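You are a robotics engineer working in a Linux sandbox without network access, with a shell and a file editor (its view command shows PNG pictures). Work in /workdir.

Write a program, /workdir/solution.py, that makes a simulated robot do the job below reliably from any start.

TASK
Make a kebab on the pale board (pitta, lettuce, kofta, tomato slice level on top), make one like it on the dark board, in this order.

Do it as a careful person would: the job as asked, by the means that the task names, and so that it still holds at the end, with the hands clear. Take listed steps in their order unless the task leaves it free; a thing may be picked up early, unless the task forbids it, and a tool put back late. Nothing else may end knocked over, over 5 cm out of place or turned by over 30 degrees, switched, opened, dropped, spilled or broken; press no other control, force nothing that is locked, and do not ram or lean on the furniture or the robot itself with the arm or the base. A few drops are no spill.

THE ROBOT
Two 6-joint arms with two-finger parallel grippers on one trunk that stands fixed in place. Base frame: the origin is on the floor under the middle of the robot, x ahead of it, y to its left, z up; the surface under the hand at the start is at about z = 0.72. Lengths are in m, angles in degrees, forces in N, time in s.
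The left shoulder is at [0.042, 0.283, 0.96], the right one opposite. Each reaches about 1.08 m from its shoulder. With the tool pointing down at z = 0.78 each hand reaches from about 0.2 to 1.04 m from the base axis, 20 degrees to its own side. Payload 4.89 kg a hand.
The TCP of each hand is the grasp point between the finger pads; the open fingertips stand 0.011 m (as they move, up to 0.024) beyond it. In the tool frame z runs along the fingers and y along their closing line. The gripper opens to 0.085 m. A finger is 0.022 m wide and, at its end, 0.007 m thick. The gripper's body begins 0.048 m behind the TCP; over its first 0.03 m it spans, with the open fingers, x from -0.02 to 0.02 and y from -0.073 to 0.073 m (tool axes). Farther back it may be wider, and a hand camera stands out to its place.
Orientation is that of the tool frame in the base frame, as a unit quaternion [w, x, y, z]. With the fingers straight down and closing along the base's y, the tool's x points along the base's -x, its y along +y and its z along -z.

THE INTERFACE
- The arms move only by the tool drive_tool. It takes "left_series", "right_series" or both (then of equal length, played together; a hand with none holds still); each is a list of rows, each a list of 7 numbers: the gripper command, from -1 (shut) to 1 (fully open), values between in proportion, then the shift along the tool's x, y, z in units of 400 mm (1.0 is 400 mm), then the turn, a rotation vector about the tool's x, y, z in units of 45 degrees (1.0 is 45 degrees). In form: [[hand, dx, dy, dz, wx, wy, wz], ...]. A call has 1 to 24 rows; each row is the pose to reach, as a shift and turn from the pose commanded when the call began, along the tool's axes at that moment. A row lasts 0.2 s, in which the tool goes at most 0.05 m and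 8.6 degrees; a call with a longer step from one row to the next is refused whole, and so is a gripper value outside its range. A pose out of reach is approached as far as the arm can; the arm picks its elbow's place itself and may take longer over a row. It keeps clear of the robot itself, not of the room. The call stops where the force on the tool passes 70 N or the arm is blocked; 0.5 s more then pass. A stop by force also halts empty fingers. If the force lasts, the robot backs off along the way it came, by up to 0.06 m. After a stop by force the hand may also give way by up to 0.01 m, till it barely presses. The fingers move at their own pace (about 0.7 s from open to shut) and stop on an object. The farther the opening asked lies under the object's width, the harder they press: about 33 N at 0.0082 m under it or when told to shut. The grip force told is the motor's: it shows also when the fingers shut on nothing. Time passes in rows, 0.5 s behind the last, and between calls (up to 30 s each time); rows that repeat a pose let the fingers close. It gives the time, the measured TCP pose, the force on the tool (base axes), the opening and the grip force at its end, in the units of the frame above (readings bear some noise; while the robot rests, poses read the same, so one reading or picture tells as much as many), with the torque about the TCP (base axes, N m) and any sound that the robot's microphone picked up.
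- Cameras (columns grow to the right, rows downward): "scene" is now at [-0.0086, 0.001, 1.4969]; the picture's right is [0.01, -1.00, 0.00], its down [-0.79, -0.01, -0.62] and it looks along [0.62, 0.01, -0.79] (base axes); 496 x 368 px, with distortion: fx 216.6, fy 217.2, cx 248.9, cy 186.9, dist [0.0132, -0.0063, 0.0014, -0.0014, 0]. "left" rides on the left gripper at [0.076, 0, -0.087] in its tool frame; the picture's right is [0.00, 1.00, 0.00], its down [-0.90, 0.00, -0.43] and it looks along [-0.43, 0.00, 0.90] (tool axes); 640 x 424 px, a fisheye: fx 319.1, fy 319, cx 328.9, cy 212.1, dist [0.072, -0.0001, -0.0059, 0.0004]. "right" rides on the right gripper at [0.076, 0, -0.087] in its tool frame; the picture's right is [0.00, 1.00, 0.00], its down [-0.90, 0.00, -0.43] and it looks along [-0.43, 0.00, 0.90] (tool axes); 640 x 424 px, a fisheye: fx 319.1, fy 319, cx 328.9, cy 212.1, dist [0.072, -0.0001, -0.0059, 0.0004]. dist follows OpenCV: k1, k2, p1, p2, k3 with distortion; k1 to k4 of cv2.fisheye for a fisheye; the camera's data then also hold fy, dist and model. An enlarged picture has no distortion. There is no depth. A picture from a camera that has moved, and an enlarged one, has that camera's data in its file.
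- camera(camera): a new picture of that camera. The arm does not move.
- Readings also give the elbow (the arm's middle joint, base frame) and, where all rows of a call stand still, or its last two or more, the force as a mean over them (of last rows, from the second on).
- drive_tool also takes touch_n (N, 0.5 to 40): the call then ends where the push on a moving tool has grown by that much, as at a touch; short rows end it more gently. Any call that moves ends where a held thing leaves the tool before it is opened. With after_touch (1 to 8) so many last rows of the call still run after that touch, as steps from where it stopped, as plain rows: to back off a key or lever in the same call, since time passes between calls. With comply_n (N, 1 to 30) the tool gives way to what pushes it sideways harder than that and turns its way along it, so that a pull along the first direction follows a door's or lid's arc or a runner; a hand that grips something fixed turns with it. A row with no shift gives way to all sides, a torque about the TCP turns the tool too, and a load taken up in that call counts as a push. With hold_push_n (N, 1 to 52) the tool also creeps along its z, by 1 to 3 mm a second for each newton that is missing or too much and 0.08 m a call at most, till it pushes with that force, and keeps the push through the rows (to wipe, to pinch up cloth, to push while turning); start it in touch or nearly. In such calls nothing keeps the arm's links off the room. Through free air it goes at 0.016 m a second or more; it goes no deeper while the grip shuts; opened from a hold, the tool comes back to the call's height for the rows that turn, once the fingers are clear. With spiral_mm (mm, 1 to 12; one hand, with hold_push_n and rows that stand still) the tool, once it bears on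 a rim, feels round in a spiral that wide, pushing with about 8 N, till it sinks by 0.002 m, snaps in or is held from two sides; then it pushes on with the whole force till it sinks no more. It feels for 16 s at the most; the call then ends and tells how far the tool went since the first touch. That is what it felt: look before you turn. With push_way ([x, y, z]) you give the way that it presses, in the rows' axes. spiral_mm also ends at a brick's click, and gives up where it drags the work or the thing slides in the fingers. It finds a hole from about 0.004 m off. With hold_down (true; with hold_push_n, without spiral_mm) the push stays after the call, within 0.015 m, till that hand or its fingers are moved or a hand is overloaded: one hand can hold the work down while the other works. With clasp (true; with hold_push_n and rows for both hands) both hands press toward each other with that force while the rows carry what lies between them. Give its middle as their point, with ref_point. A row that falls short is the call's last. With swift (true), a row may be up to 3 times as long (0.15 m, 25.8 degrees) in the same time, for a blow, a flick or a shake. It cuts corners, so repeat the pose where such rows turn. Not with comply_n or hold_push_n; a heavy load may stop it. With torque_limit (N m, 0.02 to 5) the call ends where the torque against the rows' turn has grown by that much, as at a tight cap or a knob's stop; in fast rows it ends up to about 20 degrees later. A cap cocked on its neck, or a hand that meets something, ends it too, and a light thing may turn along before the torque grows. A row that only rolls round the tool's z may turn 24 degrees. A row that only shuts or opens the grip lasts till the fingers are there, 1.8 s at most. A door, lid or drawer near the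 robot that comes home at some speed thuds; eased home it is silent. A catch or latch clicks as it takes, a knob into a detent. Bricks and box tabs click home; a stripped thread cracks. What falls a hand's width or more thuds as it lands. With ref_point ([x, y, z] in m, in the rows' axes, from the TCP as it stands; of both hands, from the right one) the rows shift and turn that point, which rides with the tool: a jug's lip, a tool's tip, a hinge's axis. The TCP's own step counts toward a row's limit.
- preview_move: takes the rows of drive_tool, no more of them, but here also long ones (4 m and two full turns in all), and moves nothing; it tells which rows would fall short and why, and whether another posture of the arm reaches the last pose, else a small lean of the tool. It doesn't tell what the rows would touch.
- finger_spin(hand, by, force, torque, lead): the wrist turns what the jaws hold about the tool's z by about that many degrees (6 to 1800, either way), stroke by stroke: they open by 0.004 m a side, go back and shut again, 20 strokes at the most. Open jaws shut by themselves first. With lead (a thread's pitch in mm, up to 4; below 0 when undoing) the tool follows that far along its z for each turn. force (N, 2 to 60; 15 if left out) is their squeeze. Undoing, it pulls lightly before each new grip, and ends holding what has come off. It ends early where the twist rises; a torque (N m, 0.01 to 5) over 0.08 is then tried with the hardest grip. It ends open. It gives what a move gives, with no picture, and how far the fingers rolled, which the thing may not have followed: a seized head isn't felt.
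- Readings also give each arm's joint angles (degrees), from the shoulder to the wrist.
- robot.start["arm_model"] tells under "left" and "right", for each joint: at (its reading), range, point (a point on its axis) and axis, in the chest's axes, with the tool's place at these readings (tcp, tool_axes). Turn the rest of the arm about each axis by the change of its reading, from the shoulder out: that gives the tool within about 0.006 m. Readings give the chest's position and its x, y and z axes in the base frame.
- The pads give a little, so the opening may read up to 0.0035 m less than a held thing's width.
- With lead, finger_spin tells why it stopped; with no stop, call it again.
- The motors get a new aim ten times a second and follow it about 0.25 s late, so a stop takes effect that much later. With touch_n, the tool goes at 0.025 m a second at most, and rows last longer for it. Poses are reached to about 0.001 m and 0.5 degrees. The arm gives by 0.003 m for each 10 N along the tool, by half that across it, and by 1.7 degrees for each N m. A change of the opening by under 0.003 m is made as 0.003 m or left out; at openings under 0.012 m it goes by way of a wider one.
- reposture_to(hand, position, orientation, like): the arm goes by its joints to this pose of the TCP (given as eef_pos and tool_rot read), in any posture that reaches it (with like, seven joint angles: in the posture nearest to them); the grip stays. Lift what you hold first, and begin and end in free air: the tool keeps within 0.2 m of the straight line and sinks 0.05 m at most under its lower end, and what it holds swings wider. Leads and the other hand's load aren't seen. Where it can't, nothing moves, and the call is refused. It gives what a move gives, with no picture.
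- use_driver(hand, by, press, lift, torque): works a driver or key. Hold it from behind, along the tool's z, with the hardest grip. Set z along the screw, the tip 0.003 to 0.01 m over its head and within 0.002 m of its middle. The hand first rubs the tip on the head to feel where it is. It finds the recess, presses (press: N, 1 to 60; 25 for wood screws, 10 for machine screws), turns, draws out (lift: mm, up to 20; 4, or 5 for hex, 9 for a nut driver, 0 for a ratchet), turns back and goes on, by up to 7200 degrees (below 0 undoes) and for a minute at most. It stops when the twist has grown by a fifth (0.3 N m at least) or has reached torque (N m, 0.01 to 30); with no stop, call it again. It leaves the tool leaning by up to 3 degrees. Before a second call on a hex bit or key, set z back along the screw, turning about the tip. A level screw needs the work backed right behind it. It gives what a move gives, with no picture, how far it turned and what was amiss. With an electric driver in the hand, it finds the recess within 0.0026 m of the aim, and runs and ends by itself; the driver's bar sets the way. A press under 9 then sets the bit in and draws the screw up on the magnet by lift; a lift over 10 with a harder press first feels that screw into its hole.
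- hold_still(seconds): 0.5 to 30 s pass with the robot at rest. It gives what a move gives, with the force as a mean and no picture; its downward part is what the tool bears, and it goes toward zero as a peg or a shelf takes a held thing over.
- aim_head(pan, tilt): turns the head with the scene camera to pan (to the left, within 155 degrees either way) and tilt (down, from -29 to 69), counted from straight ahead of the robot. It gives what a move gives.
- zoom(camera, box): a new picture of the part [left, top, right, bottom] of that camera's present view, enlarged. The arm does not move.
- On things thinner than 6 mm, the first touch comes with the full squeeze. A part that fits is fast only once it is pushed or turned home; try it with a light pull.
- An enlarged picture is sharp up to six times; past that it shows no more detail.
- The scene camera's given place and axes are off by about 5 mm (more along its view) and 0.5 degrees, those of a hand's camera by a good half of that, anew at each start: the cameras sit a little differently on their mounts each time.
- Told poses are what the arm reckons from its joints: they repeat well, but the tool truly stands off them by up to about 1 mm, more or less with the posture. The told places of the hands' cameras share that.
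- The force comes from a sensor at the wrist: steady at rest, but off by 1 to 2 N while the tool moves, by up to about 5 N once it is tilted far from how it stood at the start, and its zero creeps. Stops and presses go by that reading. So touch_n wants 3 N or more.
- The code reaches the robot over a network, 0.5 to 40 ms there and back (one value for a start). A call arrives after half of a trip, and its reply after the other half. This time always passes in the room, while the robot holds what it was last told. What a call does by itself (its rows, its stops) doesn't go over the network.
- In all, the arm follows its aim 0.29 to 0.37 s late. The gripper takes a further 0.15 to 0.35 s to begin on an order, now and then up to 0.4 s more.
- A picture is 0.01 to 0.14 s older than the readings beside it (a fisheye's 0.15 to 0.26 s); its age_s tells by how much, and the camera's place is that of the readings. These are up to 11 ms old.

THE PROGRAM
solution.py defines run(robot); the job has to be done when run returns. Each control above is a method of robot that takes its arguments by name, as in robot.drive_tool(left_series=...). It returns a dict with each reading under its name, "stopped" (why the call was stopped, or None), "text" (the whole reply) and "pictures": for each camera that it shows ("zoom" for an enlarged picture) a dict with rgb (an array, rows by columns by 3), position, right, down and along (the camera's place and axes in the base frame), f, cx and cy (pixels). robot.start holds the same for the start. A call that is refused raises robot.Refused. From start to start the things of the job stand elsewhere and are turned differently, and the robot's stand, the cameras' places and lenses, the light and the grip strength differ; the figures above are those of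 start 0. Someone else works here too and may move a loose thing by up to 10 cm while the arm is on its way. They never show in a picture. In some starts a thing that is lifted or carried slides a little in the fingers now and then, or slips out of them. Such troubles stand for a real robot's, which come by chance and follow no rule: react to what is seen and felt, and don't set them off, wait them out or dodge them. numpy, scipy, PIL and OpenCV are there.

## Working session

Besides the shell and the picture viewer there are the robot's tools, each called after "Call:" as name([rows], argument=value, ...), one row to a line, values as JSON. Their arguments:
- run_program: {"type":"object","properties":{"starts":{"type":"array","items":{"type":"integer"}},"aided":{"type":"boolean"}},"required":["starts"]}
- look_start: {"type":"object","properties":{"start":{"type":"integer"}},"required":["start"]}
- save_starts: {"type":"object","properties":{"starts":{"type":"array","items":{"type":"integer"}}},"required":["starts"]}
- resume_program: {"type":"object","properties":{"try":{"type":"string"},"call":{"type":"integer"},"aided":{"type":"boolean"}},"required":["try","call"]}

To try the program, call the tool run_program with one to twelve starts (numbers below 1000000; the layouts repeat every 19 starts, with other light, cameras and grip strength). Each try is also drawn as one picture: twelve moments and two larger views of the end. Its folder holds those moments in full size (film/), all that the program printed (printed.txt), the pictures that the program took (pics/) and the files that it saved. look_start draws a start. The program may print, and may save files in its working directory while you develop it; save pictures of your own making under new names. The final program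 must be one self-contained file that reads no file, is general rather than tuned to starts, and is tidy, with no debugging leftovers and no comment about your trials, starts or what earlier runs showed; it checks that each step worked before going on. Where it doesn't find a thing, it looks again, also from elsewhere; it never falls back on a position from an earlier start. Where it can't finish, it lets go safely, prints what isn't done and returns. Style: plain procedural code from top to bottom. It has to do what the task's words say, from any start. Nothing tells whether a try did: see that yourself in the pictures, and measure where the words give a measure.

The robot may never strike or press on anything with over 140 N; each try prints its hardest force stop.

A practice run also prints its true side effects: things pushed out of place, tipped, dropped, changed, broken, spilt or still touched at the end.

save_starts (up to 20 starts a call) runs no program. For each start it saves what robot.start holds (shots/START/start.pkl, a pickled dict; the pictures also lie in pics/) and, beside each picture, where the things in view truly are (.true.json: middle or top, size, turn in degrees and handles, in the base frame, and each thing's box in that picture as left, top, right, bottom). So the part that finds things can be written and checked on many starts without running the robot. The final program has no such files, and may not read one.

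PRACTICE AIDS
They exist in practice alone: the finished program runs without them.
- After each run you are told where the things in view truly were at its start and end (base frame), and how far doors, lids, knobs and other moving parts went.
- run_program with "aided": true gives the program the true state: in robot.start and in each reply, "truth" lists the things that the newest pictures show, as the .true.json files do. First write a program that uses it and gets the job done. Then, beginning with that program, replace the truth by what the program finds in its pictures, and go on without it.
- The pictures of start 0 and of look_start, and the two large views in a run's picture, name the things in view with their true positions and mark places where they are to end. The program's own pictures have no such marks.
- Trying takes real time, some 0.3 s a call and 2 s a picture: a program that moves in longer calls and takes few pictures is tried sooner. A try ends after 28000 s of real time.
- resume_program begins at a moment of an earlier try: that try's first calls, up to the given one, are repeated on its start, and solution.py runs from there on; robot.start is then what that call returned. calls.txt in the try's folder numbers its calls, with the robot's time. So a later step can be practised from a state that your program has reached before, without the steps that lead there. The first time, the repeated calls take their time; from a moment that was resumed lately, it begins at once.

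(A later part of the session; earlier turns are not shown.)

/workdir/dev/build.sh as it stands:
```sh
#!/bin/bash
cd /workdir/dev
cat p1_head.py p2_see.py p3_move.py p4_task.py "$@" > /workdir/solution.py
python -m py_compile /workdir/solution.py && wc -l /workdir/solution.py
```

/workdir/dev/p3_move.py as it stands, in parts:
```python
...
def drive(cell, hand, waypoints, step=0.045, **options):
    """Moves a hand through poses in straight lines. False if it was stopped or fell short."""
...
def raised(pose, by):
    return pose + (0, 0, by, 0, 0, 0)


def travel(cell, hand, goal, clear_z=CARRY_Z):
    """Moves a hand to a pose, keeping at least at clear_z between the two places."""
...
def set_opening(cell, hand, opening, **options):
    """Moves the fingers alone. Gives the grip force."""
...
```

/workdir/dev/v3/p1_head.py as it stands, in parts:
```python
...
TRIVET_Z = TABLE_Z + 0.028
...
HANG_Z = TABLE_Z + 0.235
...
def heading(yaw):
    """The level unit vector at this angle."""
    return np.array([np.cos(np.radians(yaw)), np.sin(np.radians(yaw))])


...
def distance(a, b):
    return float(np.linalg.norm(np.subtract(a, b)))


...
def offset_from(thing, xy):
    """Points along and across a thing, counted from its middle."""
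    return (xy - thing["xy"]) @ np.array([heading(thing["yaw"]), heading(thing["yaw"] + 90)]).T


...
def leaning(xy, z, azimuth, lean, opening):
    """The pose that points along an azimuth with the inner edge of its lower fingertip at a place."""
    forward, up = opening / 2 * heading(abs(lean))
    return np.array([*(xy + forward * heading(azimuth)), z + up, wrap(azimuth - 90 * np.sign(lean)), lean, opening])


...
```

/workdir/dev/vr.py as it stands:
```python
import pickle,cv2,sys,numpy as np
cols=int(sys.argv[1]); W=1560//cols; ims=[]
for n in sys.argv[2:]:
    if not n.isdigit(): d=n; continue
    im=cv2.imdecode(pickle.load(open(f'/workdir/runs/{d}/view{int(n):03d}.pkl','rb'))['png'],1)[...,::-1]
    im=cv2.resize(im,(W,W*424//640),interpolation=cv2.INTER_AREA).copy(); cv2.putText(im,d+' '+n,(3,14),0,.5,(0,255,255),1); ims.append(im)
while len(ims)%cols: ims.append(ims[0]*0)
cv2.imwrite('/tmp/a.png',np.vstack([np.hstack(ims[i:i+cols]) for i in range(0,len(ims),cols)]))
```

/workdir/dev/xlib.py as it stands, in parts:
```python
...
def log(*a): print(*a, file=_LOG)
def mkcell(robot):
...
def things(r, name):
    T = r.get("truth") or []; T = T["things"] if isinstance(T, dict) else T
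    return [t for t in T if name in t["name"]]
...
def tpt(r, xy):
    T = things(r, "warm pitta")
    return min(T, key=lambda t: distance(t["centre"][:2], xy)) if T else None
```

Call:
run_program(starts=[7,9,10,13,15,16], aided=true)

```text
start 7: the program ran to its end; ended at 72 s after 36 calls; force stops 0; side effects: none; picture: runs/028_start7/film.png
truly, at the start (base frame, m): warm pitta middle [0.573, 0.475, 0.751]; warm pitta middle [0.762, 0.42, 0.751]; cos lettuce leaf middle [0.714, -0.296, 0.732], turned -92.0 degrees; cos lettuce leaf middle [0.813, -0.299, 0.732], turned -92.0 degrees; lamb kofta middle [0.56, -0.294, 0.734]; lamb kofta middle [0.632, -0.299, 0.733]; tomato slice middle [0.779, 0.096, 0.729]; tomato slice middle [0.792, 0.021, 0.729]; pale board middle [0.475, 0.214, 0.729], turned -125.0 degrees; dark board middle [0.517, -0.028, 0.729], turned 169.0 degrees; white fillings tray middle [0.691, -0.297, 0.726], turned -92.0 degrees; slatted trivet middle [0.573, 0.474, 0.734], turned -90.0 degrees; slatted trivet middle [0.762, 0.421, 0.734], turned -61.0 degrees
truly, at the end (base frame, m): warm pitta middle [0.529, 0.359, 0.734]; warm pitta middle [0.777, 0.442, 0.766]; cos lettuce leaf middle [0.714, -0.296, 0.732], turned -92.0 degrees; cos lettuce leaf middle [0.813, -0.299, 0.732], turned -92.0 degrees; lamb kofta middle [0.56, -0.294, 0.734]; lamb kofta middle [0.632, -0.299, 0.733]; tomato slice middle [0.779, 0.096, 0.729]; tomato slice middle [0.792, 0.021, 0.729]; pale board middle [0.475, 0.214, 0.729], turned -125.0 degrees; dark board middle [0.517, -0.028, 0.729], turned 169.0 degrees; slatted trivet middle [0.761, 0.417, 0.734], turned -59.0 degrees; slatted trivet middle [0.573, 0.474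, 0.734], turned -90.0 degrees; white fillings tray middle [0.691, -0.297, 0.726], turned -92.0 degrees; white tomato dish middle [0.786, 0.059, 0.724], turned -80.0 degrees

start 9: the program ran to its end; ended at 168 s after 72 calls; force stops 0; side effects: none; picture: runs/028_start9/film.png
truly, at the start (base frame, m): warm pitta middle [0.446, 0.241, 0.751]; warm pitta middle [0.7, 0.195, 0.751]; cos lettuce leaf middle [0.558, -0.493, 0.732], turned -73.0 degrees; cos lettuce leaf middle [0.653, -0.464, 0.732], turned -73.0 degrees; lamb kofta middle [0.412, -0.541, 0.734]; lamb kofta middle [0.481, -0.522, 0.733]; tomato slice middle [0.75, -0.041, 0.729]; tomato slice middle [0.744, -0.116, 0.729]; pale board middle [0.387, -0.019, 0.729], turned 98.0 degrees; dark board middle [0.566, -0.202, 0.729], turned -86.0 degrees; slatted trivet middle [0.7, 0.196, 0.734], turned -74.0 degrees; white fillings tray middle [0.537, -0.501, 0.726], turned -73.0 degrees; white tomato dish middle [0.747, -0.078, 0.724], turned -94.0 degrees; slatted trivet middle [0.446, 0.24, 0.734], turned -85.0 degrees
truly, at the end (base frame, m): warm pitta middle [0.445, 0.26, 0.752]; warm pitta middle [0.728, 0.071, 0.731]; cos lettuce leaf middle [0.558, -0.493, 0.732], turned -73.0 degrees; cos lettuce leaf middle [0.653, -0.464, 0.732], turned -73.0 degrees; lamb kofta middle [0.412, -0.541, 0.734]; lamb kofta middle [0.481, -0.522, 0.733]; tomato slice middle [0.75, -0.041, 0.729]; tomato slice middle [0.744, -0.116, 0.729]; pale board middle [0.387, -0.019, 0.729], turned 98.0 degrees; dark board middle [0.566, -0.202, 0.729], turned -86.0 degrees; slatted trivet middle [0.734, 0.19, 0.734], turned -75.0 degrees; white tomato dish middle [0.747, -0.078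, 0.724], turned -94.0 degrees; white fillings tray middle [0.537, -0.501, 0.726], turned -73.0 degrees; slatted trivet middle [0.446, 0.239, 0.734], turned -84.0 degrees

start 10: the program ran to its end; ended at 113 s after 53 calls; force stops 0; side effects: none; picture: runs/028_start10/film.png
truly, at the start (base frame, m): warm pitta middle [0.615, 0.415, 0.751]; warm pitta middle [0.794, 0.447, 0.751]; cos lettuce leaf middle [0.768, -0.316, 0.732], turned -87.0 degrees; cos lettuce leaf middle [0.867, -0.311, 0.732], turned -87.0 degrees; lamb kofta middle [0.615, -0.327, 0.734]; lamb kofta middle [0.686, -0.326, 0.733]; tomato slice middle [0.837, -0.002, 0.729]; tomato slice middle [0.873, -0.069, 0.729]; pale board middle [0.596, 0.194, 0.729], turned 122.0 degrees; dark board middle [0.592, -0.071, 0.729], turned 163.0 degrees; slatted trivet middle [0.614, 0.415, 0.734], turned -116.0 degrees; slatted trivet middle [0.794, 0.447, 0.734], turned -78.0 degrees; white fillings tray middle [0.745, -0.319, 0.726], turned -87.0 degrees; white tomato dish middle [0.855, -0.036, 0.724], turned -61.0 degrees
truly, at the end (base frame, m): warm pitta middle [0.63, 0.442, 0.742]; warm pitta middle [0.802, 0.446, 0.751]; cos lettuce leaf middle [0.768, -0.316, 0.732], turned -87.0 degrees; cos lettuce leaf middle [0.867, -0.311, 0.732], turned -87.0 degrees; lamb kofta middle [0.615, -0.327, 0.734]; lamb kofta middle [0.686, -0.326, 0.733]; tomato slice middle [0.837, -0.002, 0.729]; tomato slice middle [0.873, -0.069, 0.729]; pale board middle [0.596, 0.194, 0.729], turned 122.0 degrees; dark board middle [0.592, -0.071, 0.729], turned 163.0 degrees; slatted trivet middle [0.794, 0.447, 0.734], turned -78.0 degrees; slatted trivet middle [0.586, 0.42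, 0.734], turned -111.0 degrees; white fillings tray middle [0.745, -0.319, 0.726], turned -87.0 degrees

start 13: the program ran to its end; ended at 168 s after 68 calls; force stops 0; side effects: none; picture: runs/028_start13/film.png
truly, at the start (base frame, m): warm pitta middle [0.46, 0.426, 0.751]; warm pitta middle [0.752, 0.332, 0.751]; cos lettuce leaf middle [0.565, -0.298, 0.732], turned -89.0 degrees; cos lettuce leaf middle [0.663, -0.296, 0.732], turned -89.0 degrees; lamb kofta middle [0.411, -0.303, 0.734]; lamb kofta middle [0.482, -0.304, 0.733]; tomato slice middle [0.739, 0.0, 0.729]; tomato slice middle [0.766, -0.071, 0.729]; pale board middle [0.535, 0.196, 0.729], turned -134.0 degrees; dark board middle [0.568, -0.061, 0.729], turned -92.0 degrees; slatted trivet middle [0.459, 0.425, 0.734], turned -60.0 degrees; white fillings tray middle [0.541, -0.3, 0.726], turned -89.0 degrees; slatted trivet middle [0.752, 0.332, 0.734], turned -121.0 degrees; white tomato dish middle [0.753, -0.035, 0.724], turned -70.0 degrees
truly, at the end (base frame, m): warm pitta middle [0.44, 0.446, 0.749]; warm pitta middle [0.75, 0.331, 0.751]; cos lettuce leaf middle [0.565, -0.298, 0.732], turned -89.0 degrees; cos lettuce leaf middle [0.663, -0.296, 0.732], turned -89.0 degrees; lamb kofta middle [0.411, -0.303, 0.734]; lamb kofta middle [0.482, -0.304, 0.733]; tomato slice middle [0.739, 0.0, 0.729]; tomato slice middle [0.766, -0.071, 0.729]; pale board middle [0.535, 0.196, 0.729], turned -134.0 degrees; dark board middle [0.568, -0.061, 0.729], turned -92.0 degrees; slatted trivet middle [0.75, 0.332, 0.734], turned -121.0 degrees; white fillings tray middle [0.541, -0.3, 0.726], turned -89.0 degrees; slatted trivet middle [0.466, 0.424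, 0.734], turned -56.0 degrees; white tomato dish middle [0.753, -0.035, 0.724], turned -70.0 degrees

start 15: the program ran to its end; ended at 168 s after 75 calls; force stops 0; side effects: none; picture: runs/028_start15/film.png
truly, at the start (base frame, m): warm pitta middle [0.62, 0.332, 0.751]; warm pitta middle [0.793, 0.301, 0.751]; cos lettuce leaf middle [0.666, -0.4, 0.732], turned -87.0 degrees; cos lettuce leaf middle [0.764, -0.395, 0.732], turned -87.0 degrees; lamb kofta middle [0.513, -0.412, 0.734]; lamb kofta middle [0.584, -0.411, 0.733]; tomato slice middle [0.831, -0.101, 0.729]; tomato slice middle [0.864, -0.169, 0.729]; pale board middle [0.56, 0.09, 0.729], turned 16.0 degrees; dark board middle [0.625, -0.13, 0.729], turned -92.0 degrees; slatted trivet middle [0.62, 0.331, 0.734], turned -80.0 degrees; slatted trivet middle [0.794, 0.302, 0.734], turned -105.0 degrees; white fillings tray middle [0.643, -0.403, 0.726], turned -87.0 degrees
truly, at the end (base frame, m): warm pitta middle [0.62, 0.35, 0.743]; warm pitta middle [0.814, 0.279, 0.756]; cos lettuce leaf middle [0.666, -0.4, 0.732], turned -87.0 degrees; cos lettuce leaf middle [0.764, -0.395, 0.732], turned -87.0 degrees; lamb kofta middle [0.513, -0.412, 0.734]; lamb kofta middle [0.584, -0.411, 0.733]; tomato slice middle [0.831, -0.101, 0.729]; tomato slice middle [0.864, -0.169, 0.729]; pale board middle [0.56, 0.09, 0.729], turned 16.0 degrees; dark board middle [0.625, -0.13, 0.729], turned -92.0 degrees; slatted trivet middle [0.826, 0.285, 0.734], turned -110.0 degrees; slatted trivet middle [0.592, 0.315, 0.734], turned -76.0 degrees; white fillings tray middle [0.643, -0.403, 0.726], turned -87.0 degrees

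start 16: the program ran to its end; ended at 105 s after 45 calls; force stops 0; side effects: none; picture: runs/028_start16/film.png
truly, at the start (base frame, m): warm pitta middle [0.59, 0.415, 0.751]; warm pitta middle [0.798, 0.289, 0.751]; cos lettuce leaf middle [0.652, -0.303, 0.732], turned -86.0 degrees; cos lettuce leaf middle [0.75, -0.296, 0.732], turned -86.0 degrees; lamb kofta middle [0.499, -0.317, 0.734]; lamb kofta middle [0.571, -0.315, 0.733]; tomato slice middle [0.813, 0.083, 0.729]; tomato slice middle [0.794, 0.01, 0.729]; pale board middle [0.587, 0.173, 0.729], turned 92.0 degrees; dark board middle [0.55, -0.064, 0.729], turned -86.0 degrees; slatted trivet middle [0.59, 0.414, 0.734], turned -67.0 degrees; white fillings tray middle [0.629, -0.306, 0.726], turned -86.0 degrees; slatted trivet middle [0.798, 0.29, 0.734], turned -70.0 degrees; white tomato dish middle [0.803, 0.047, 0.724], turned -104.0 degrees
truly, at the end (base frame, m): warm pitta middle [0.583, 0.43, 0.751]; warm pitta middle [0.798, 0.29, 0.751]; cos lettuce leaf middle [0.652, -0.303, 0.732], turned -86.0 degrees; cos lettuce leaf middle [0.75, -0.296, 0.732], turned -86.0 degrees; lamb kofta middle [0.499, -0.317, 0.734]; lamb kofta middle [0.571, -0.315, 0.733]; tomato slice middle [0.813, 0.083, 0.729]; tomato slice middle [0.794, 0.01, 0.729]; pale board middle [0.587, 0.173, 0.729], turned 92.0 degrees; dark board middle [0.55, -0.064, 0.729], turned -86.0 degrees; slatted trivet middle [0.798, 0.29, 0.734], turned -70.0 degrees; slatted trivet middle [0.592, 0.414, 0.734], turned -68.0 degrees; white tomato dish middle [0.803, 0.047, 0.724], turned -104.0 degrees; white fillings tray middle [0.629, -0.306, 0.726], turned -86.0 degrees
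```

```bash
cd /workdir/runs; grep -H "" 028_*/log.txt | sed -e 's/028_start//; s/.log.txt:/ /; s/0\.0//g' | sort -k3,5 | cut -c1-150
```

```text
10 GONE
10 GONE
13 GONE
13 GONE
15 GONE
15 GONE
16 GONE
16 GONE
7 GONE
9 GONE
9 GONE
13 in 15 ask 08 floor 0.7479 Fz 2.9 gf 1.0 | w 04 gf 4.6 dt 1.3 | hang w 037 gf 4.0 top 0.967 c 0.88 | off [ 2. -1.] top 0.756 
15 in 15 ask 08 floor 0.7460 Fz 5.9 gf 2.1 | w 036 gf 6.4 dt 1.3 | hang w 036 gf 6.8 top 0.978 c 0.902 | off [-19.   3.] top 0.758 
9 in 15 ask 08 floor 0.7480 Fz 0.1 gf 0.1 | w 063 gf 0.7 dt 1.0 | hang w 063 gf 0.4 top 0.984 c 0.87 | off [11.  2.] top 0.757 
10 in 15 ask 1 floor 0.7461 Fz 6.7 gf 0.2 | w 079 gf 0.3 dt 1.3 | hang w 079 gf 1.4 top 0.979 c 0.907 | off [-31.   3.] top 0.759 
13 in 15 ask 1 floor 0.7438 Fz 9.3 gf  | w 087 gf 0.3 dt 1.3 | hang w 087 gf 0.8 top 0.987 c 0.881 | off [-38.   0.] top 0.757 
15 in 15 ask 1 floor 0.7465 Fz 6.2 gf 1.0 | w 091 gf 0.2 dt 1.5 | hang w 091 gf  top 0.77 c 0.756 DROPPED
7 in 15 ask 1 floor 0.7490 Fz 4.0 gf 1.2 | w 076 gf 2.7 dt 1.3 | hang w 069 gf 1.1 top 0.971 c 0.886 | off [-11.  23.] top 0.825 HOOKED
9 in 15 ask 1 floor 0.7463 Fz 7.5 gf 1.7 | w 096 gf 1.5 dt 1.0 | hang w 093 gf 0.5 top 0.986 c 0.882 | off [128.  -8.] top 0.765 
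13 in 25 ask 08 floor 0.7201 Fz -0.2 gf 0.4 | w 081 gf 0.9 dt 1.3 | hang w 081 gf 0.9 top 0.987 c 0.93 | off [-28.  -6.] top 0.765 
16 in 25 ask 08 floor 0.7480 Fz 3.8 gf 2.2 | w 089 gf 2.4 dt 1.2 | hang w 081 gf 0.1 top 0.755 c 0.751 DROPPED
9 in 25 ask 1 floor 0.7478 Fz -0.1 gf 0.5 | w 081 gf 1.1 dt 1.2 | hang w 081 gf 0.6 top 0.984 c 0.907 | off [-20.   1.] top 0.767 
15 in 25 ask 12 floor 0.7476 Fz 4.7 gf 2.1 | w 099 gf 2.0 dt 1.2 | hang w 125 gf  top 0.757 c 0.748 DROPPED
16 in 25 ask 12 floor 0.7479 Fz 3.1 gf 1.6 | w 111 gf 0.7 dt 1.2 | hang w 107 gf  top 0.755 c 0.751 DROPPED
7 in 25 ask 12 floor 0.7486 Fz 3.6 gf 0.9 | w 092 gf 1.7 dt 1.3 | hang w 116 gf  top 0.764 c 0.734 DROPPED
10 in 35 ask 08 floor 0.7485 Fz 4.9 gf 2.5 | w  gf 6.7 dt 1.7 | hang w  gf 6.7 top 0.961 c 0.863 | off [13. -1.] top 0.756 
13 in 35 ask 08 floor 0.7482 Fz 4.9 gf 1.5 | w 031 gf 9.9 dt 1.5 | hang w 028 gf 9.3 top 0.968 c 0.901 | off [ 7. -2.] top 0.755 
15 in 35 ask 08 floor 0.7459 Fz 9.8 gf 2.8 | w 057 gf 7.0 dt 1.5 | hang w 047 gf 6.6 top 0.977 c 0.921 | off [-14.   9.] top 0.757 
16 in 35 ask 08 floor 0.7481 Fz -0.2 gf 0.2 | w 041 gf 6.0 dt 1.6 | hang w 037 gf 5.8 top 0.98 c 0.924 | off [-17.  -0.] top 0.756 
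9 in 35 ask 08 floor 0.7495 Fz 4.1 gf 2.3 | w 06 gf 3.0 dt 1.4 | hang w 039 gf 0.7 top 0.958 c 0.881 | off [12.  1.] top 0.76 
10 in 35 ask 1 floor 0.7488 Fz 2.6 gf 1.5 | w 079 gf 1.6 dt 1.2 | hang w 076 gf  top 0.987 c 0.87 | off [3. 8.] top 0.755 
15 in 35 ask 1 floor 0.7488 Fz 4.6 gf 1.7 | w 088 gf 2.2 dt 1.3 | hang w 083 gf  top 0.958 c 0.852 | off [23.  1.] top 0.757 
```

```bash
cd /workdir/dev; cat > e20.py <<'E'
def run(robot):
    cell = mkcell(robot); hand = "left"
    triv = things(robot.start, "slatted trivet")
    for tv in sorted(triv, key=lambda t: t["centre"][0]):
        p = tpt(robot.start, tv["centre"][:2]); c = np.array(p["centre"][:2])
        az = min((tv["yaw"], tv["yaw"] + 180), key=lambda a: heading(a)[1]); lean = -60
        inside = c - 0.0685 * heading(az)
        mid = leaning(inside, TRIVET_Z + 0.002, az, lean, 0); mid[5] = 0.04
        out = mid.copy(); out[:2] -= 0.025 * heading(az)
        travel(cell, hand, raised(out, 0.04)); ok = drive(cell, hand, [out, mid], step=0.005, touch_n=4)
        res = []
        for ask in (0.006, 0.005, 0.0042, 0.0036, 0.005, 0.0042, 0.0036, 0.003, 0.0042, 0.003, 0.002):
            t0 = cell["reading"]["t"]; f = set_opening(cell, hand, ask); r = cell["reading"]
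            res.append(f"{ask*1000:.1f}:{r['left_width']*1000:.1f}/{f}" + ("L" if r["t"] - t0 > 3 else ""))
            set_opening(cell, hand, 0.04)
        log(ok, " ".join(res))
        drive(cell, hand, [out, raised(out, 0.08)])
E
./build.sh xlib.py e20.py
```

```text
970 /workdir/solution.py
```

Call:
run_program(starts=[10,13,15], aided=true)

```text
start 10: the program ran to its end; ended at 94 s after 50 calls; force stops 0; side effects: none; picture: runs/029_start10/film.png
truly, at the start (base frame, m): warm pitta middle [0.615, 0.415, 0.751]; warm pitta middle [0.794, 0.447, 0.751]; cos lettuce leaf middle [0.768, -0.316, 0.732], turned -87.0 degrees; cos lettuce leaf middle [0.867, -0.311, 0.732], turned -87.0 degrees; lamb kofta middle [0.615, -0.327, 0.734]; lamb kofta middle [0.686, -0.326, 0.733]; tomato slice middle [0.837, -0.002, 0.729]; tomato slice middle [0.873, -0.069, 0.729]; pale board middle [0.596, 0.194, 0.729], turned 122.0 degrees; dark board middle [0.592, -0.071, 0.729], turned 163.0 degrees; slatted trivet middle [0.614, 0.415, 0.734], turned -116.0 degrees; slatted trivet middle [0.794, 0.447, 0.734], turned -78.0 degrees; white fillings tray middle [0.745, -0.319, 0.726], turned -87.0 degrees; white tomato dish middle [0.855, -0.036, 0.724], turned -61.0 degrees
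truly, at the end (base frame, m): warm pitta middle [0.617, 0.42, 0.751]; warm pitta middle [0.793, 0.452, 0.751]; cos lettuce leaf middle [0.768, -0.316, 0.732], turned -87.0 degrees; cos lettuce leaf middle [0.867, -0.311, 0.732], turned -87.0 degrees; lamb kofta middle [0.615, -0.327, 0.734]; lamb kofta middle [0.686, -0.326, 0.733]; tomato slice middle [0.837, -0.002, 0.729]; tomato slice middle [0.873, -0.069, 0.729]; pale board middle [0.596, 0.194, 0.729], turned 122.0 degrees; dark board middle [0.592, -0.071, 0.729], turned 163.0 degrees; slatted trivet middle [0.794, 0.448, 0.734], turned -78.0 degrees; slatted trivet middle [0.614, 0.415, 0.734], turned -116.0 degrees; white fillings tray middle [0.745, -0.319, 0.726], turned -87.0 degrees

start 13: the program ran to its end; ended at 112 s after 50 calls; force stops 0; side effects: none; picture: runs/029_start13/film.png
truly, at the start (base frame, m): warm pitta middle [0.46, 0.426, 0.751]; warm pitta middle [0.752, 0.332, 0.751]; cos lettuce leaf middle [0.565, -0.298, 0.732], turned -89.0 degrees; cos lettuce leaf middle [0.663, -0.296, 0.732], turned -89.0 degrees; lamb kofta middle [0.411, -0.303, 0.734]; lamb kofta middle [0.482, -0.304, 0.733]; tomato slice middle [0.739, 0.0, 0.729]; tomato slice middle [0.766, -0.071, 0.729]; pale board middle [0.535, 0.196, 0.729], turned -134.0 degrees; dark board middle [0.568, -0.061, 0.729], turned -92.0 degrees; slatted trivet middle [0.459, 0.425, 0.734], turned -60.0 degrees; white fillings tray middle [0.541, -0.3, 0.726], turned -89.0 degrees; slatted trivet middle [0.752, 0.332, 0.734], turned -121.0 degrees; white tomato dish middle [0.753, -0.035, 0.724], turned -70.0 degrees
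truly, at the end (base frame, m): warm pitta middle [0.456, 0.432, 0.751]; warm pitta middle [0.755, 0.337, 0.751]; cos lettuce leaf middle [0.565, -0.298, 0.732], turned -89.0 degrees; cos lettuce leaf middle [0.663, -0.296, 0.732], turned -89.0 degrees; lamb kofta middle [0.411, -0.303, 0.734]; lamb kofta middle [0.482, -0.304, 0.733]; tomato slice middle [0.739, 0.0, 0.729]; tomato slice middle [0.766, -0.071, 0.729]; pale board middle [0.535, 0.196, 0.729], turned -134.0 degrees; dark board middle [0.568, -0.061, 0.729], turned -92.0 degrees; slatted trivet middle [0.752, 0.333, 0.734], turned -121.0 degrees; slatted trivet middle [0.459, 0.426, 0.734], turned -60.0 degrees; white fillings tray middle [0.541, -0.3, 0.726], turned -89.0 degrees

start 15: the program ran to its end; ended at 125 s after 50 calls; force stops 0; side effects: none; picture: runs/029_start15/film.png
truly, at the start (base frame, m): warm pitta middle [0.62, 0.332, 0.751]; warm pitta middle [0.793, 0.301, 0.751]; cos lettuce leaf middle [0.666, -0.4, 0.732], turned -87.0 degrees; cos lettuce leaf middle [0.764, -0.395, 0.732], turned -87.0 degrees; lamb kofta middle [0.513, -0.412, 0.734]; lamb kofta middle [0.584, -0.411, 0.733]; tomato slice middle [0.831, -0.101, 0.729]; tomato slice middle [0.864, -0.169, 0.729]; pale board middle [0.56, 0.09, 0.729], turned 16.0 degrees; dark board middle [0.625, -0.13, 0.729], turned -92.0 degrees; slatted trivet middle [0.62, 0.331, 0.734], turned -80.0 degrees; slatted trivet middle [0.794, 0.302, 0.734], turned -105.0 degrees; white fillings tray middle [0.643, -0.403, 0.726], turned -87.0 degrees
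truly, at the end (base frame, m): warm pitta middle [0.619, 0.339, 0.751]; warm pitta middle [0.795, 0.307, 0.751]; cos lettuce leaf middle [0.666, -0.4, 0.732], turned -87.0 degrees; cos lettuce leaf middle [0.764, -0.395, 0.732], turned -87.0 degrees; lamb kofta middle [0.513, -0.412, 0.734]; lamb kofta middle [0.584, -0.411, 0.733]; tomato slice middle [0.831, -0.101, 0.729]; tomato slice middle [0.864, -0.169, 0.729]; pale board middle [0.56, 0.09, 0.729], turned 16.0 degrees; dark board middle [0.625, -0.13, 0.729], turned -92.0 degrees; slatted trivet middle [0.794, 0.302, 0.734], turned -105.0 degrees; slatted trivet middle [0.62, 0.332, 0.734], turned -80.0 degrees; white fillings tray middle [0.643, -0.403, 0.726], turned -87.0 degrees
```

```bash
cd /workdir/runs; cat 029_*/log.txt
```

```text
True 6.0:5.9/0.5 5.0:0.7/33.5 4.2:0.7/34.8 3.6:0.7/34.0 5.0:0.7/34.1 4.2:0.7/34.3 3.6:0.7/33.9 3.0:0.7/34.3 4.2:0.7/34.6 3.0:0.7/34.3 2.0:0.7/35.0
True 6.0:5.9/0.9 5.0:3.3/3.2L 4.2:0.7/34.1 3.6:0.7/34.5 5.0:0.7/33.7 4.2:0.7/34.4 3.6:0.7/34.6 3.0:0.7/33.6 4.2:0.7/34.6 3.0:0.7/34.0 2.0:0.7/33.6
True 6.0:1.2/28.4 5.0:0.9/33.2 4.2:2.5/3.2L 3.6:0.9/34.7 5.0:0.9/33.8 4.2:2.5/3.3L 3.6:0.9/34.6 3.0:0.9/34.9 4.2:2.5/3.2L 3.0:0.9/34.1 2.0:0.9/34.4
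True 6.0:5.9/0.5 5.0:3.1/4.0 4.2:2.8/4.3 3.6:0.9/34.3 5.0:0.9/33.9 4.2:2.5/3.8L 3.6:0.9/34.2 3.0:0.9/34.8 4.2:2.5/3.8L 3.0:0.9/34.3 2.0:0.9/34.1
True 6.0:3.9/1.1 5.0:0.8/29.0 4.2:2.3/2.9L 3.6:0.8/29.2 5.0:0.8/29.4 4.2:2.3/3.0L 3.6:0.8/29.1 3.0:2.1/9.1L 4.2:2.9/2.6L 3.0:1.6/9.1L 2.0:0.8/29.4
True 6.0:6.0/0.2 5.0:3.1/2.6L 4.2:2.9/3.1L 3.6:1.3/29.5 5.0:0.8/29.0 4.2:2.3/2.9L 3.6:1.3/21.0 3.0:1.6/9.1L 4.2:2.3/3.4L 3.0:1.6/8.9 2.0:0.8/28.6
```

```bash
cd /workdir/dev; cat > e21.py <<'E'
VARS = [(0.0045, 40), (0.0038, 40), (0.0045, 0)]
def run(robot):
    cell = mkcell(robot); hand = "left"
    k = int(abs(robot.start["left_eef_pos"][0]) * 1e4)
    triv = things(robot.start, "slatted trivet"); last = robot.start
    for tv in sorted(triv, key=lambda t: t["centre"][0]):
        tc = np.array(tv["centre"][:2]); az = min((tv["yaw"], tv["yaw"] + 180), key=lambda a: heading(a)[1])
        if distance(cell["axis"][hand], tc) > 0.8: continue
        p = tpt(robot.start, tc); c = np.array(p["centre"][:2])
        for n in range(5):
            relax, hl = VARS[k % len(VARS)]; k += 1
            off = offset_from({"xy": tc, "yaw": az}, c)
            if abs(off[1]) > 0.015 or not -0.015 < off[0] < 0.007: log("OFF", off); break
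            inside = c - (0.0685 + max(0, off[0])) * heading(az)
            mid = leaning(inside, TRIVET_Z + 0.002, az, -60, 0); mid[5] = 0.04
            out = mid.copy(); out[:2] -= 0.025 * heading(az)
            travel(cell, hand, raised(out, 0.04)); ok = drive(cell, hand, [out, mid], step=0.005, touch_n=4)
            def rd(): r = cell["reading"]; return f"{r['left_width']*1000:.1f}/{r['left_grip_force']} "
            f = set_opening(cell, hand, 0.005); s = f"{relax} {hl} off {off[0]*1000:.0f}: " + rd()
            start = cell["pose"][hand].copy()
            if f > 6: start[5] = relax
            drive(cell, hand, [raised(start, 0.001), raised(start, 0.002), raised(start, 0.003)]); s += rd()
            fw = np.array([*heading(az), 0, 0, 0, 0])
            arc = [raised(start + 0.135 * (1 - co) * fw, 0.15 * si) for co, si in heading(np.arange(15, 76, 15)).T]
            hang = leaning(start[:2] + 0.09 * fw[:2], HANG_Z, az, -max(hl, 0.01), 0); hang[5] = start[5]
            drive(cell, hand, arc + [hang], step=0.03); s += rd()
            drive(cell, hand, [hang + (0, 0.1, 0, 20, 0, 0), hang + (-0.05, -0.1, 0, -30, 0, 0), hang + (-0.1, 0.1, 0, 20, 0, 0), hang], step=0.035)
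            cell["reading"] = robot.hold_still(seconds=3); s += rd()
            t = tpt(robot.camera(camera=hand), hang[:2])
            if not (t and t["top_z"] > 0.9): log(s, "DROPPED"); break
            s += f"c {t['centre'][2]}"
            far = tc + 0.0805 * heading(az); length = 0.149
            arc = [(0, HANG_Z - TRIVET_Z)] + [length * heading(a) + (0, 0.006) for a in range(90, -1, -15)]
            path = [np.append(leaning(far - b * heading(az), TRIVET_Z + u, az, -40, 0)[:5], start[5]) for b, u in arc]
            drive(cell, hand, path[:1], step=0.03); drive(cell, hand, path[1:], step=0.02); s += " " + rd()
            a = tpt(cell["reading"], tc); low = path[-1]
            drive(cell, hand, [leaning(low[:2], low[2], az, -40, 0.022)])
            back = leaning(low[:2] - 0.038 * heading(az), low[2] + 0.004, az, -40, 0.022)
            drive(cell, hand, [back], step=0.01)
            drive(cell, hand, [raised(back, 0.05)]); t = tpt(cell["reading"], tc); c = np.array(t["centre"][:2])
            log(s, f"| drag {distance(a['centre'], t['centre']) * 1000:.0f} top {t['top_z']}", "HOOKED" if t["top_z"] > 0.775 else "")
            if t["top_z"] > 0.775: set_opening(cell, hand, 0.085); break
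E
./build.sh xlib.py e21.py
```

```text
995 /workdir/solution.py
```

Call:
run_program(starts=[7,9,10,13,15,16], aided=true)

```text
start 7: the program ran to its end; ended at 154 s after 65 calls; force stops 0; side effects: none; picture: runs/030_start7/film.png
truly, at the start (base frame, m): warm pitta middle [0.573, 0.475, 0.751]; warm pitta middle [0.762, 0.42, 0.751]; cos lettuce leaf middle [0.714, -0.296, 0.732], turned -92.0 degrees; cos lettuce leaf middle [0.813, -0.299, 0.732], turned -92.0 degrees; lamb kofta middle [0.56, -0.294, 0.734]; lamb kofta middle [0.632, -0.299, 0.733]; tomato slice middle [0.779, 0.096, 0.729]; tomato slice middle [0.792, 0.021, 0.729]; pale board middle [0.475, 0.214, 0.729], turned -125.0 degrees; dark board middle [0.517, -0.028, 0.729], turned 169.0 degrees; white fillings tray middle [0.691, -0.297, 0.726], turned -92.0 degrees; slatted trivet middle [0.573, 0.474, 0.734], turned -90.0 degrees; slatted trivet middle [0.762, 0.421, 0.734], turned -61.0 degrees
truly, at the end (base frame, m): warm pitta middle [0.574, 0.46, 0.75]; warm pitta middle [0.768, 0.41, 0.75]; cos lettuce leaf middle [0.714, -0.296, 0.732], turned -92.0 degrees; cos lettuce leaf middle [0.813, -0.299, 0.732], turned -92.0 degrees; lamb kofta middle [0.56, -0.294, 0.734]; lamb kofta middle [0.632, -0.299, 0.733]; tomato slice middle [0.779, 0.096, 0.729]; tomato slice middle [0.792, 0.021, 0.729]; pale board middle [0.475, 0.214, 0.729], turned -125.0 degrees; dark board middle [0.517, -0.028, 0.729], turned 169.0 degrees; slatted trivet middle [0.762, 0.421, 0.734], turned -61.0 degrees; slatted trivet middle [0.573, 0.474, 0.734], turned -90.0 degrees; white fillings tray middle [0.691, -0.297, 0.726], turned -92.0 degrees

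start 9: the program ran to its end; ended at 66 s after 26 calls; force stops 0; side effects: none; picture: runs/030_start9/film.png
truly, at the start (base frame, m): warm pitta middle [0.446, 0.241, 0.751]; warm pitta middle [0.7, 0.195, 0.751]; cos lettuce leaf middle [0.558, -0.493, 0.732], turned -73.0 degrees; cos lettuce leaf middle [0.653, -0.464, 0.732], turned -73.0 degrees; lamb kofta middle [0.412, -0.541, 0.734]; lamb kofta middle [0.481, -0.522, 0.733]; tomato slice middle [0.75, -0.041, 0.729]; tomato slice middle [0.744, -0.116, 0.729]; pale board middle [0.387, -0.019, 0.729], turned 98.0 degrees; dark board middle [0.566, -0.202, 0.729], turned -86.0 degrees; slatted trivet middle [0.7, 0.196, 0.734], turned -74.0 degrees; white fillings tray middle [0.537, -0.501, 0.726], turned -73.0 degrees; white tomato dish middle [0.747, -0.078, 0.724], turned -94.0 degrees; slatted trivet middle [0.446, 0.24, 0.734], turned -85.0 degrees
truly, at the end (base frame, m): warm pitta middle [0.447, 0.221, 0.749]; warm pitta middle [0.702, 0.187, 0.75]; cos lettuce leaf middle [0.558, -0.493, 0.732], turned -73.0 degrees; cos lettuce leaf middle [0.653, -0.464, 0.732], turned -73.0 degrees; lamb kofta middle [0.412, -0.541, 0.734]; lamb kofta middle [0.481, -0.522, 0.733]; tomato slice middle [0.75, -0.041, 0.729]; tomato slice middle [0.744, -0.116, 0.729]; pale board middle [0.387, -0.019, 0.729], turned 98.0 degrees; dark board middle [0.566, -0.202, 0.729], turned -86.0 degrees; slatted trivet middle [0.7, 0.196, 0.734], turned -74.0 degrees; slatted trivet middle [0.446, 0.24, 0.734], turned -85.0 degrees; white fillings tray middle [0.537, -0.501, 0.726], turned -73.0 degrees; white tomato dish middle [0.747, -0.078, 0.724], turned -94.0 degrees

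start 10: the program ran to its end; ended at 121 s after 52 calls; force stops 0; side effects: none; picture: runs/030_start10/film.png
truly, at the start (base frame, m): warm pitta middle [0.615, 0.415, 0.751]; warm pitta middle [0.794, 0.447, 0.751]; cos lettuce leaf middle [0.768, -0.316, 0.732], turned -87.0 degrees; cos lettuce leaf middle [0.867, -0.311, 0.732], turned -87.0 degrees; lamb kofta middle [0.615, -0.327, 0.734]; lamb kofta middle [0.686, -0.326, 0.733]; tomato slice middle [0.837, -0.002, 0.729]; tomato slice middle [0.873, -0.069, 0.729]; pale board middle [0.596, 0.194, 0.729], turned 122.0 degrees; dark board middle [0.592, -0.071, 0.729], turned 163.0 degrees; slatted trivet middle [0.614, 0.415, 0.734], turned -116.0 degrees; slatted trivet middle [0.794, 0.447, 0.734], turned -78.0 degrees; white fillings tray middle [0.745, -0.319, 0.726], turned -87.0 degrees; white tomato dish middle [0.855, -0.036, 0.724], turned -61.0 degrees
truly, at the end (base frame, m): warm pitta middle [0.609, 0.407, 0.751]; warm pitta middle [0.796, 0.438, 0.75]; cos lettuce leaf middle [0.768, -0.316, 0.732], turned -87.0 degrees; cos lettuce leaf middle [0.867, -0.311, 0.732], turned -87.0 degrees; lamb kofta middle [0.615, -0.327, 0.734]; lamb kofta middle [0.686, -0.326, 0.733]; tomato slice middle [0.837, -0.002, 0.729]; tomato slice middle [0.873, -0.069, 0.729]; pale board middle [0.596, 0.194, 0.729], turned 122.0 degrees; dark board middle [0.592, -0.071, 0.729], turned 163.0 degrees; slatted trivet middle [0.794, 0.447, 0.734], turned -78.0 degrees; slatted trivet middle [0.614, 0.415, 0.734], turned -116.0 degrees; white fillings tray middle [0.745, -0.319, 0.726], turned -87.0 degrees

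start 13: the program ran to its end; ended at 105 s after 40 calls; force stops 0; side effects: warm pitta is still touched; picture: runs/030_start13/film.png
truly, at the start (base frame, m): warm pitta middle [0.46, 0.426, 0.751]; warm pitta middle [0.752, 0.332, 0.751]; cos lettuce leaf middle [0.565, -0.298, 0.732], turned -89.0 degrees; cos lettuce leaf middle [0.663, -0.296, 0.732], turned -89.0 degrees; lamb kofta middle [0.411, -0.303, 0.734]; lamb kofta middle [0.482, -0.304, 0.733]; tomato slice middle [0.739, 0.0, 0.729]; tomato slice middle [0.766, -0.071, 0.729]; pale board middle [0.535, 0.196, 0.729], turned -134.0 degrees; dark board middle [0.568, -0.061, 0.729], turned -92.0 degrees; slatted trivet middle [0.459, 0.425, 0.734], turned -60.0 degrees; white fillings tray middle [0.541, -0.3, 0.726], turned -89.0 degrees; slatted trivet middle [0.752, 0.332, 0.734], turned -121.0 degrees; white tomato dish middle [0.753, -0.035, 0.724], turned -70.0 degrees
truly, at the end (base frame, m): warm pitta middle [0.467, 0.41, 0.749]; warm pitta middle [0.776, 0.362, 0.757]; cos lettuce leaf middle [0.565, -0.298, 0.732], turned -89.0 degrees; cos lettuce leaf middle [0.663, -0.296, 0.732], turned -89.0 degrees; lamb kofta middle [0.411, -0.303, 0.734]; lamb kofta middle [0.482, -0.304, 0.733]; tomato slice middle [0.739, 0.0, 0.729]; tomato slice middle [0.766, -0.071, 0.729]; pale board middle [0.535, 0.196, 0.729], turned -134.0 degrees; dark board middle [0.568, -0.061, 0.729], turned -92.0 degrees; slatted trivet middle [0.752, 0.333, 0.734], turned -121.0 degrees; slatted trivet middle [0.459, 0.425, 0.734], turned -60.0 degrees; white fillings tray middle [0.541, -0.3, 0.726], turned -89.0 degrees

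start 15: the program ran to its end; ended at 124 s after 52 calls; force stops 0; side effects: none; picture: runs/030_start15/film.png
truly, at the start (base frame, m): warm pitta middle [0.62, 0.332, 0.751]; warm pitta middle [0.793, 0.301, 0.751]; cos lettuce leaf middle [0.666, -0.4, 0.732], turned -87.0 degrees; cos lettuce leaf middle [0.764, -0.395, 0.732], turned -87.0 degrees; lamb kofta middle [0.513, -0.412, 0.734]; lamb kofta middle [0.584, -0.411, 0.733]; tomato slice middle [0.831, -0.101, 0.729]; tomato slice middle [0.864, -0.169, 0.729]; pale board middle [0.56, 0.09, 0.729], turned 16.0 degrees; dark board middle [0.625, -0.13, 0.729], turned -92.0 degrees; slatted trivet middle [0.62, 0.331, 0.734], turned -80.0 degrees; slatted trivet middle [0.794, 0.302, 0.734], turned -105.0 degrees; white fillings tray middle [0.643, -0.403, 0.726], turned -87.0 degrees
truly, at the end (base frame, m): warm pitta middle [0.622, 0.317, 0.75]; warm pitta middle [0.79, 0.291, 0.75]; cos lettuce leaf middle [0.666, -0.4, 0.732], turned -87.0 degrees; cos lettuce leaf middle [0.764, -0.395, 0.732], turned -87.0 degrees; lamb kofta middle [0.513, -0.412, 0.734]; lamb kofta middle [0.584, -0.411, 0.733]; tomato slice middle [0.831, -0.101, 0.729]; tomato slice middle [0.864, -0.169, 0.729]; pale board middle [0.56, 0.09, 0.729], turned 16.0 degrees; dark board middle [0.625, -0.13, 0.729], turned -92.0 degrees; slatted trivet middle [0.794, 0.302, 0.734], turned -105.0 degrees; slatted trivet middle [0.62, 0.331, 0.734], turned -80.0 degrees; white fillings tray middle [0.643, -0.403, 0.726], turned -87.0 degrees

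start 16: the program ran to its end; ended at 123 s after 52 calls; force stops 0; side effects: none; picture: runs/030_start16/film.png
truly, at the start (base frame, m): warm pitta middle [0.59, 0.415, 0.751]; warm pitta middle [0.798, 0.289, 0.751]; cos lettuce leaf middle [0.652, -0.303, 0.732], turned -86.0 degrees; cos lettuce leaf middle [0.75, -0.296, 0.732], turned -86.0 degrees; lamb kofta middle [0.499, -0.317, 0.734]; lamb kofta middle [0.571, -0.315, 0.733]; tomato slice middle [0.813, 0.083, 0.729]; tomato slice middle [0.794, 0.01, 0.729]; pale board middle [0.587, 0.173, 0.729], turned 92.0 degrees; dark board middle [0.55, -0.064, 0.729], turned -86.0 degrees; slatted trivet middle [0.59, 0.414, 0.734], turned -67.0 degrees; white fillings tray middle [0.629, -0.306, 0.726], turned -86.0 degrees; slatted trivet middle [0.798, 0.29, 0.734], turned -70.0 degrees; white tomato dish middle [0.803, 0.047, 0.724], turned -104.0 degrees
truly, at the end (base frame, m): warm pitta middle [0.598, 0.396, 0.749]; warm pitta middle [0.8, 0.283, 0.75]; cos lettuce leaf middle [0.652, -0.303, 0.732], turned -86.0 degrees; cos lettuce leaf middle [0.75, -0.296, 0.732], turned -86.0 degrees; lamb kofta middle [0.499, -0.317, 0.734]; lamb kofta middle [0.571, -0.315, 0.733]; tomato slice middle [0.813, 0.083, 0.729]; tomato slice middle [0.794, 0.01, 0.729]; pale board middle [0.587, 0.173, 0.729], turned 92.0 degrees; dark board middle [0.55, -0.064, 0.729], turned -86.0 degrees; slatted trivet middle [0.798, 0.29, 0.734], turned -70.0 degrees; slatted trivet middle [0.59, 0.414, 0.734], turned -67.0 degrees; white fillings tray middle [0.629, -0.306, 0.726], turned -86.0 degrees; white tomato dish middle [0.803, 0.047, 0.724], turned -104.0 degrees
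```

```bash
cd /workdir/runs; grep -H "" 030_*/log.txt | sed -e 's/030_start//; s/.log.txt:/ /' | sort -k2,3 | cut -c1-150
```

```text
10 0.0038 40 off -0: 0.7/34.1 0.7/34.9 0.7/34.6 0.7/34.5 c 0.867 0.7/34.7  | drag 2 top 0.755 
10 0.0038 40 off 0: 1.3/23.6 1.3/23.1 0.7/23.1 0.7/23.1 c 0.863 0.7/23.6  | drag 3 top 0.755 
15 0.0038 40 off 6: 0.8/29.0 0.8/28.9 0.8/28.4 0.8/28.9 c 0.856 0.8/29.6  | drag 3 top 0.755 
16 0.0038 40 off -1: 3.7/1.5 3.7/0.3 3.7/1.1 3.3/1.2 c 0.852 3.7/1.3  | drag 4 top 0.756 
16 0.0038 40 off 4: 0.7/24.5 0.7/24.6 0.7/24.4 0.7/24.7 c 0.859 0.7/24.3  | drag 2 top 0.755 
7 0.0038 40 off -1: 1.7/12.9 1.3/12.6 1.3/12.8 1.3/12.2 c 0.862 1.3/12.8  | drag 2 top 0.755 
7 0.0038 40 off 1: 1.7/15.0 1.3/15.0 1.3/14.7 1.3/14.3 c 0.861 1.3/14.7  | drag 9 top 0.755 
10 0.0045 0 off 4: 0.7/34.3 0.3/34.2 0.3/33.8 0.3/34.3 c 0.859 0.3/33.7  | drag 2 top 0.755 
10 0.0045 0 off 5: 0.3/33.4 0.3/33.9 0.3/33.9 0.3/33.9 c 0.856 0.3/33.9  | drag 2 top 0.755 
13 0.0045 0 off 0: 0.9/34.4 0.9/34.3 0.9/34.7 0.9/34.6 c 0.861 0.9/34.4  | drag 2 top 0.755 
15 0.0045 0 off 1: 1.3/29.4 0.8/29.5 0.8/29.1 0.8/28.7 c 0.861 0.8/28.7  | drag 2 top 0.755 
16 0.0045 0 off 4: 0.7/24.1 0.7/23.3 0.7/24.0 0.7/24.0 c 0.858 0.7/23.8  | drag 2 top 0.755 
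7 0.0045 0 off -5: 1.7/14.0 1.3/13.4 1.3/14.2 1.3/14.0 c 0.861 1.3/13.5  | drag 2 top 0.755 
7 0.0045 0 off 6: 1.3/15.6 0.7/14.7 0.7/15.5 0.7/14.7 c 0.852 0.7/14.8  | drag 3 top 0.756 
9 0.0045 0 off 1: 2.7/5.4 2.4/4.4 1.5/3.5 1.5/3.2 c 0.855 2.1/4.4  | drag 2 top 0.755 
13 0.0045 40 off -0: 3.1/2.0 2.8/1.7 2.8/0.7 2.8/1.8 c 0.854 3.1/2.3  | drag 4 top 0.755 
13 0.0045 40 off 5: 0.3/34.1 0.3/33.8 0.3/34.7 0.9/34.1 c 0.86 0.9/34.1  | drag 22 top 0.806 HOOKED
15 0.0045 40 off -1: 3.6/1.1 3.1/1.4 3.1/0.9 3.1/0.7 c 0.852 3.1/1.1  | drag 3 top 0.756 
15 0.0045 40 off 4: 0.8/29.1 0.8/28.8 0.8/28.4 0.8/28.1 c 0.86 0.8/28.9  | drag 2 top 0.755 
16 0.0045 40 off 1: 1.1/23.6 1.1/23.6 0.7/23.9 0.7/23.5 c 0.863 0.7/23.4  | drag 1 top 0.755 
7 0.0045 40 off 4: 1.3/14.1 1.3/14.1 1.3/13.5 1.3/13.3 c 0.856 1.3/14.1  | drag 3 top 0.755 
9 0.0045 40 off -1: 3.6/1.8 3.3/1.1 3.3/0.5 3.3/0.6 c 0.853 3.6/1.1  | drag 4 top 0.756 
10 OFF [ 0.00938221 -0.000987  ]
13 OFF [ 0.01699038 -0.0005718 ]
15 OFF [ 0.01166046 -0.00101669]
15 OFF [ 0.0141346  -0.00046146]
16 OFF [ 0.00726189 -0.00051476]
7 OFF [ 1.25296745e-02 -8.51875799e-05]
9 OFF [ 0.00920263 -0.00055821]
9 OFF [ 0.01901486 -0.00065976]
7 OFF [0.014 0.001]
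16 OFF [0.01969494 0.00033088]
10 OFF [9.21915179e-03 8.50899841e-05]
```

```bash
cd /workdir/dev; ls ../runs/020_start9/view* | sed 's/.*view//; s/.pkl//' | tr '\n' ' ' | cut -c1-200; python vr.py 4 020_start9 28 43 59 66 82 98 121 137
```

```text
004 006 008 018 026 028 036 044 052 060 067 075 083 091 099 106 114 122 130 138 146 154 162 170 178 186 Traceback (most recent call last):
  File "/workdir/dev/vr.py", line 5, in <module>
    im=cv2.imdecode(pickle.load(open(f'/workdir/runs/{d}/view{int(n):03d}.pkl','rb'))['png'],1)[...,::-1]
                                ~~~~^^^^^^^^^^^^^^^^^^^^^^^^^^^^^^^^^^^^^^^^^^^^^^^^
FileNotFoundError: [Errno 2] No such file or directory: '/workdir/runs/020_start9/view043.pkl'
```

View /tmp/a.png

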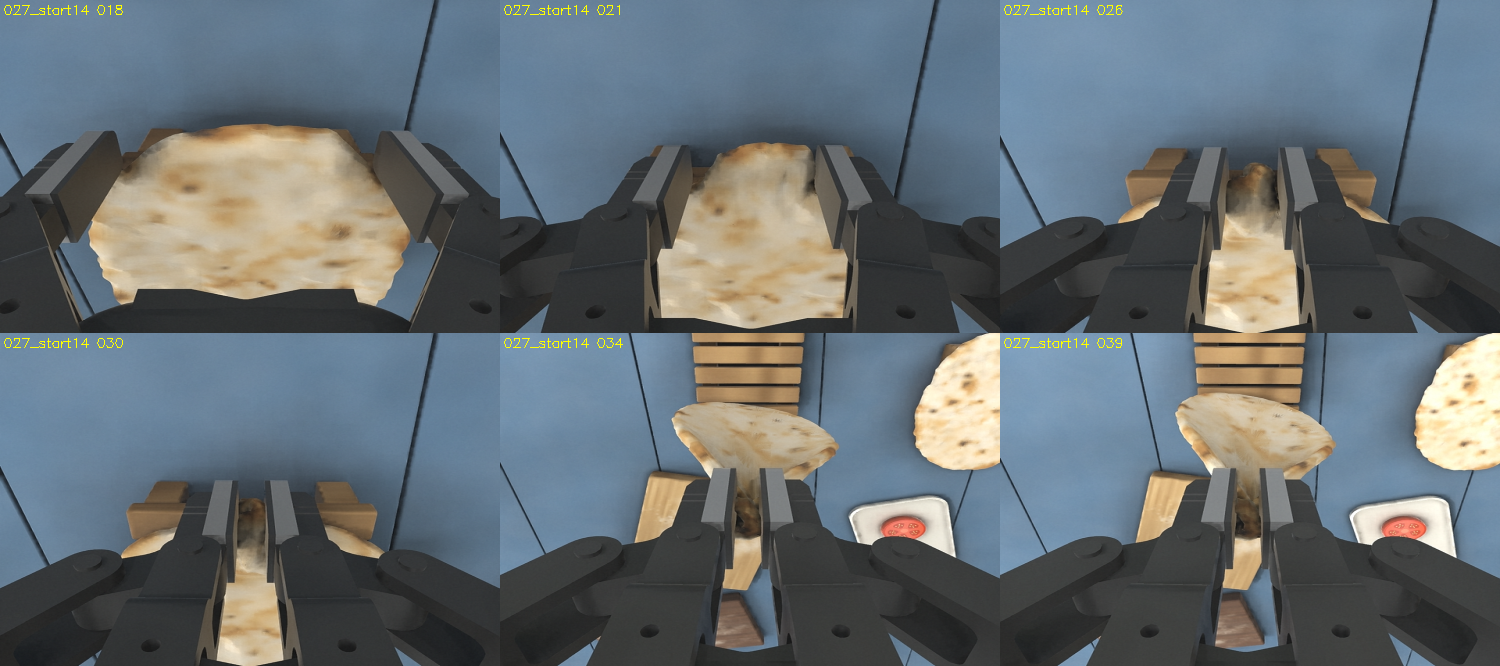

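```bash
cd /workdir/dev; python vr.py 4 020_start9 28 36 44 52 60 83 99 122
```

```text
(no output)
```

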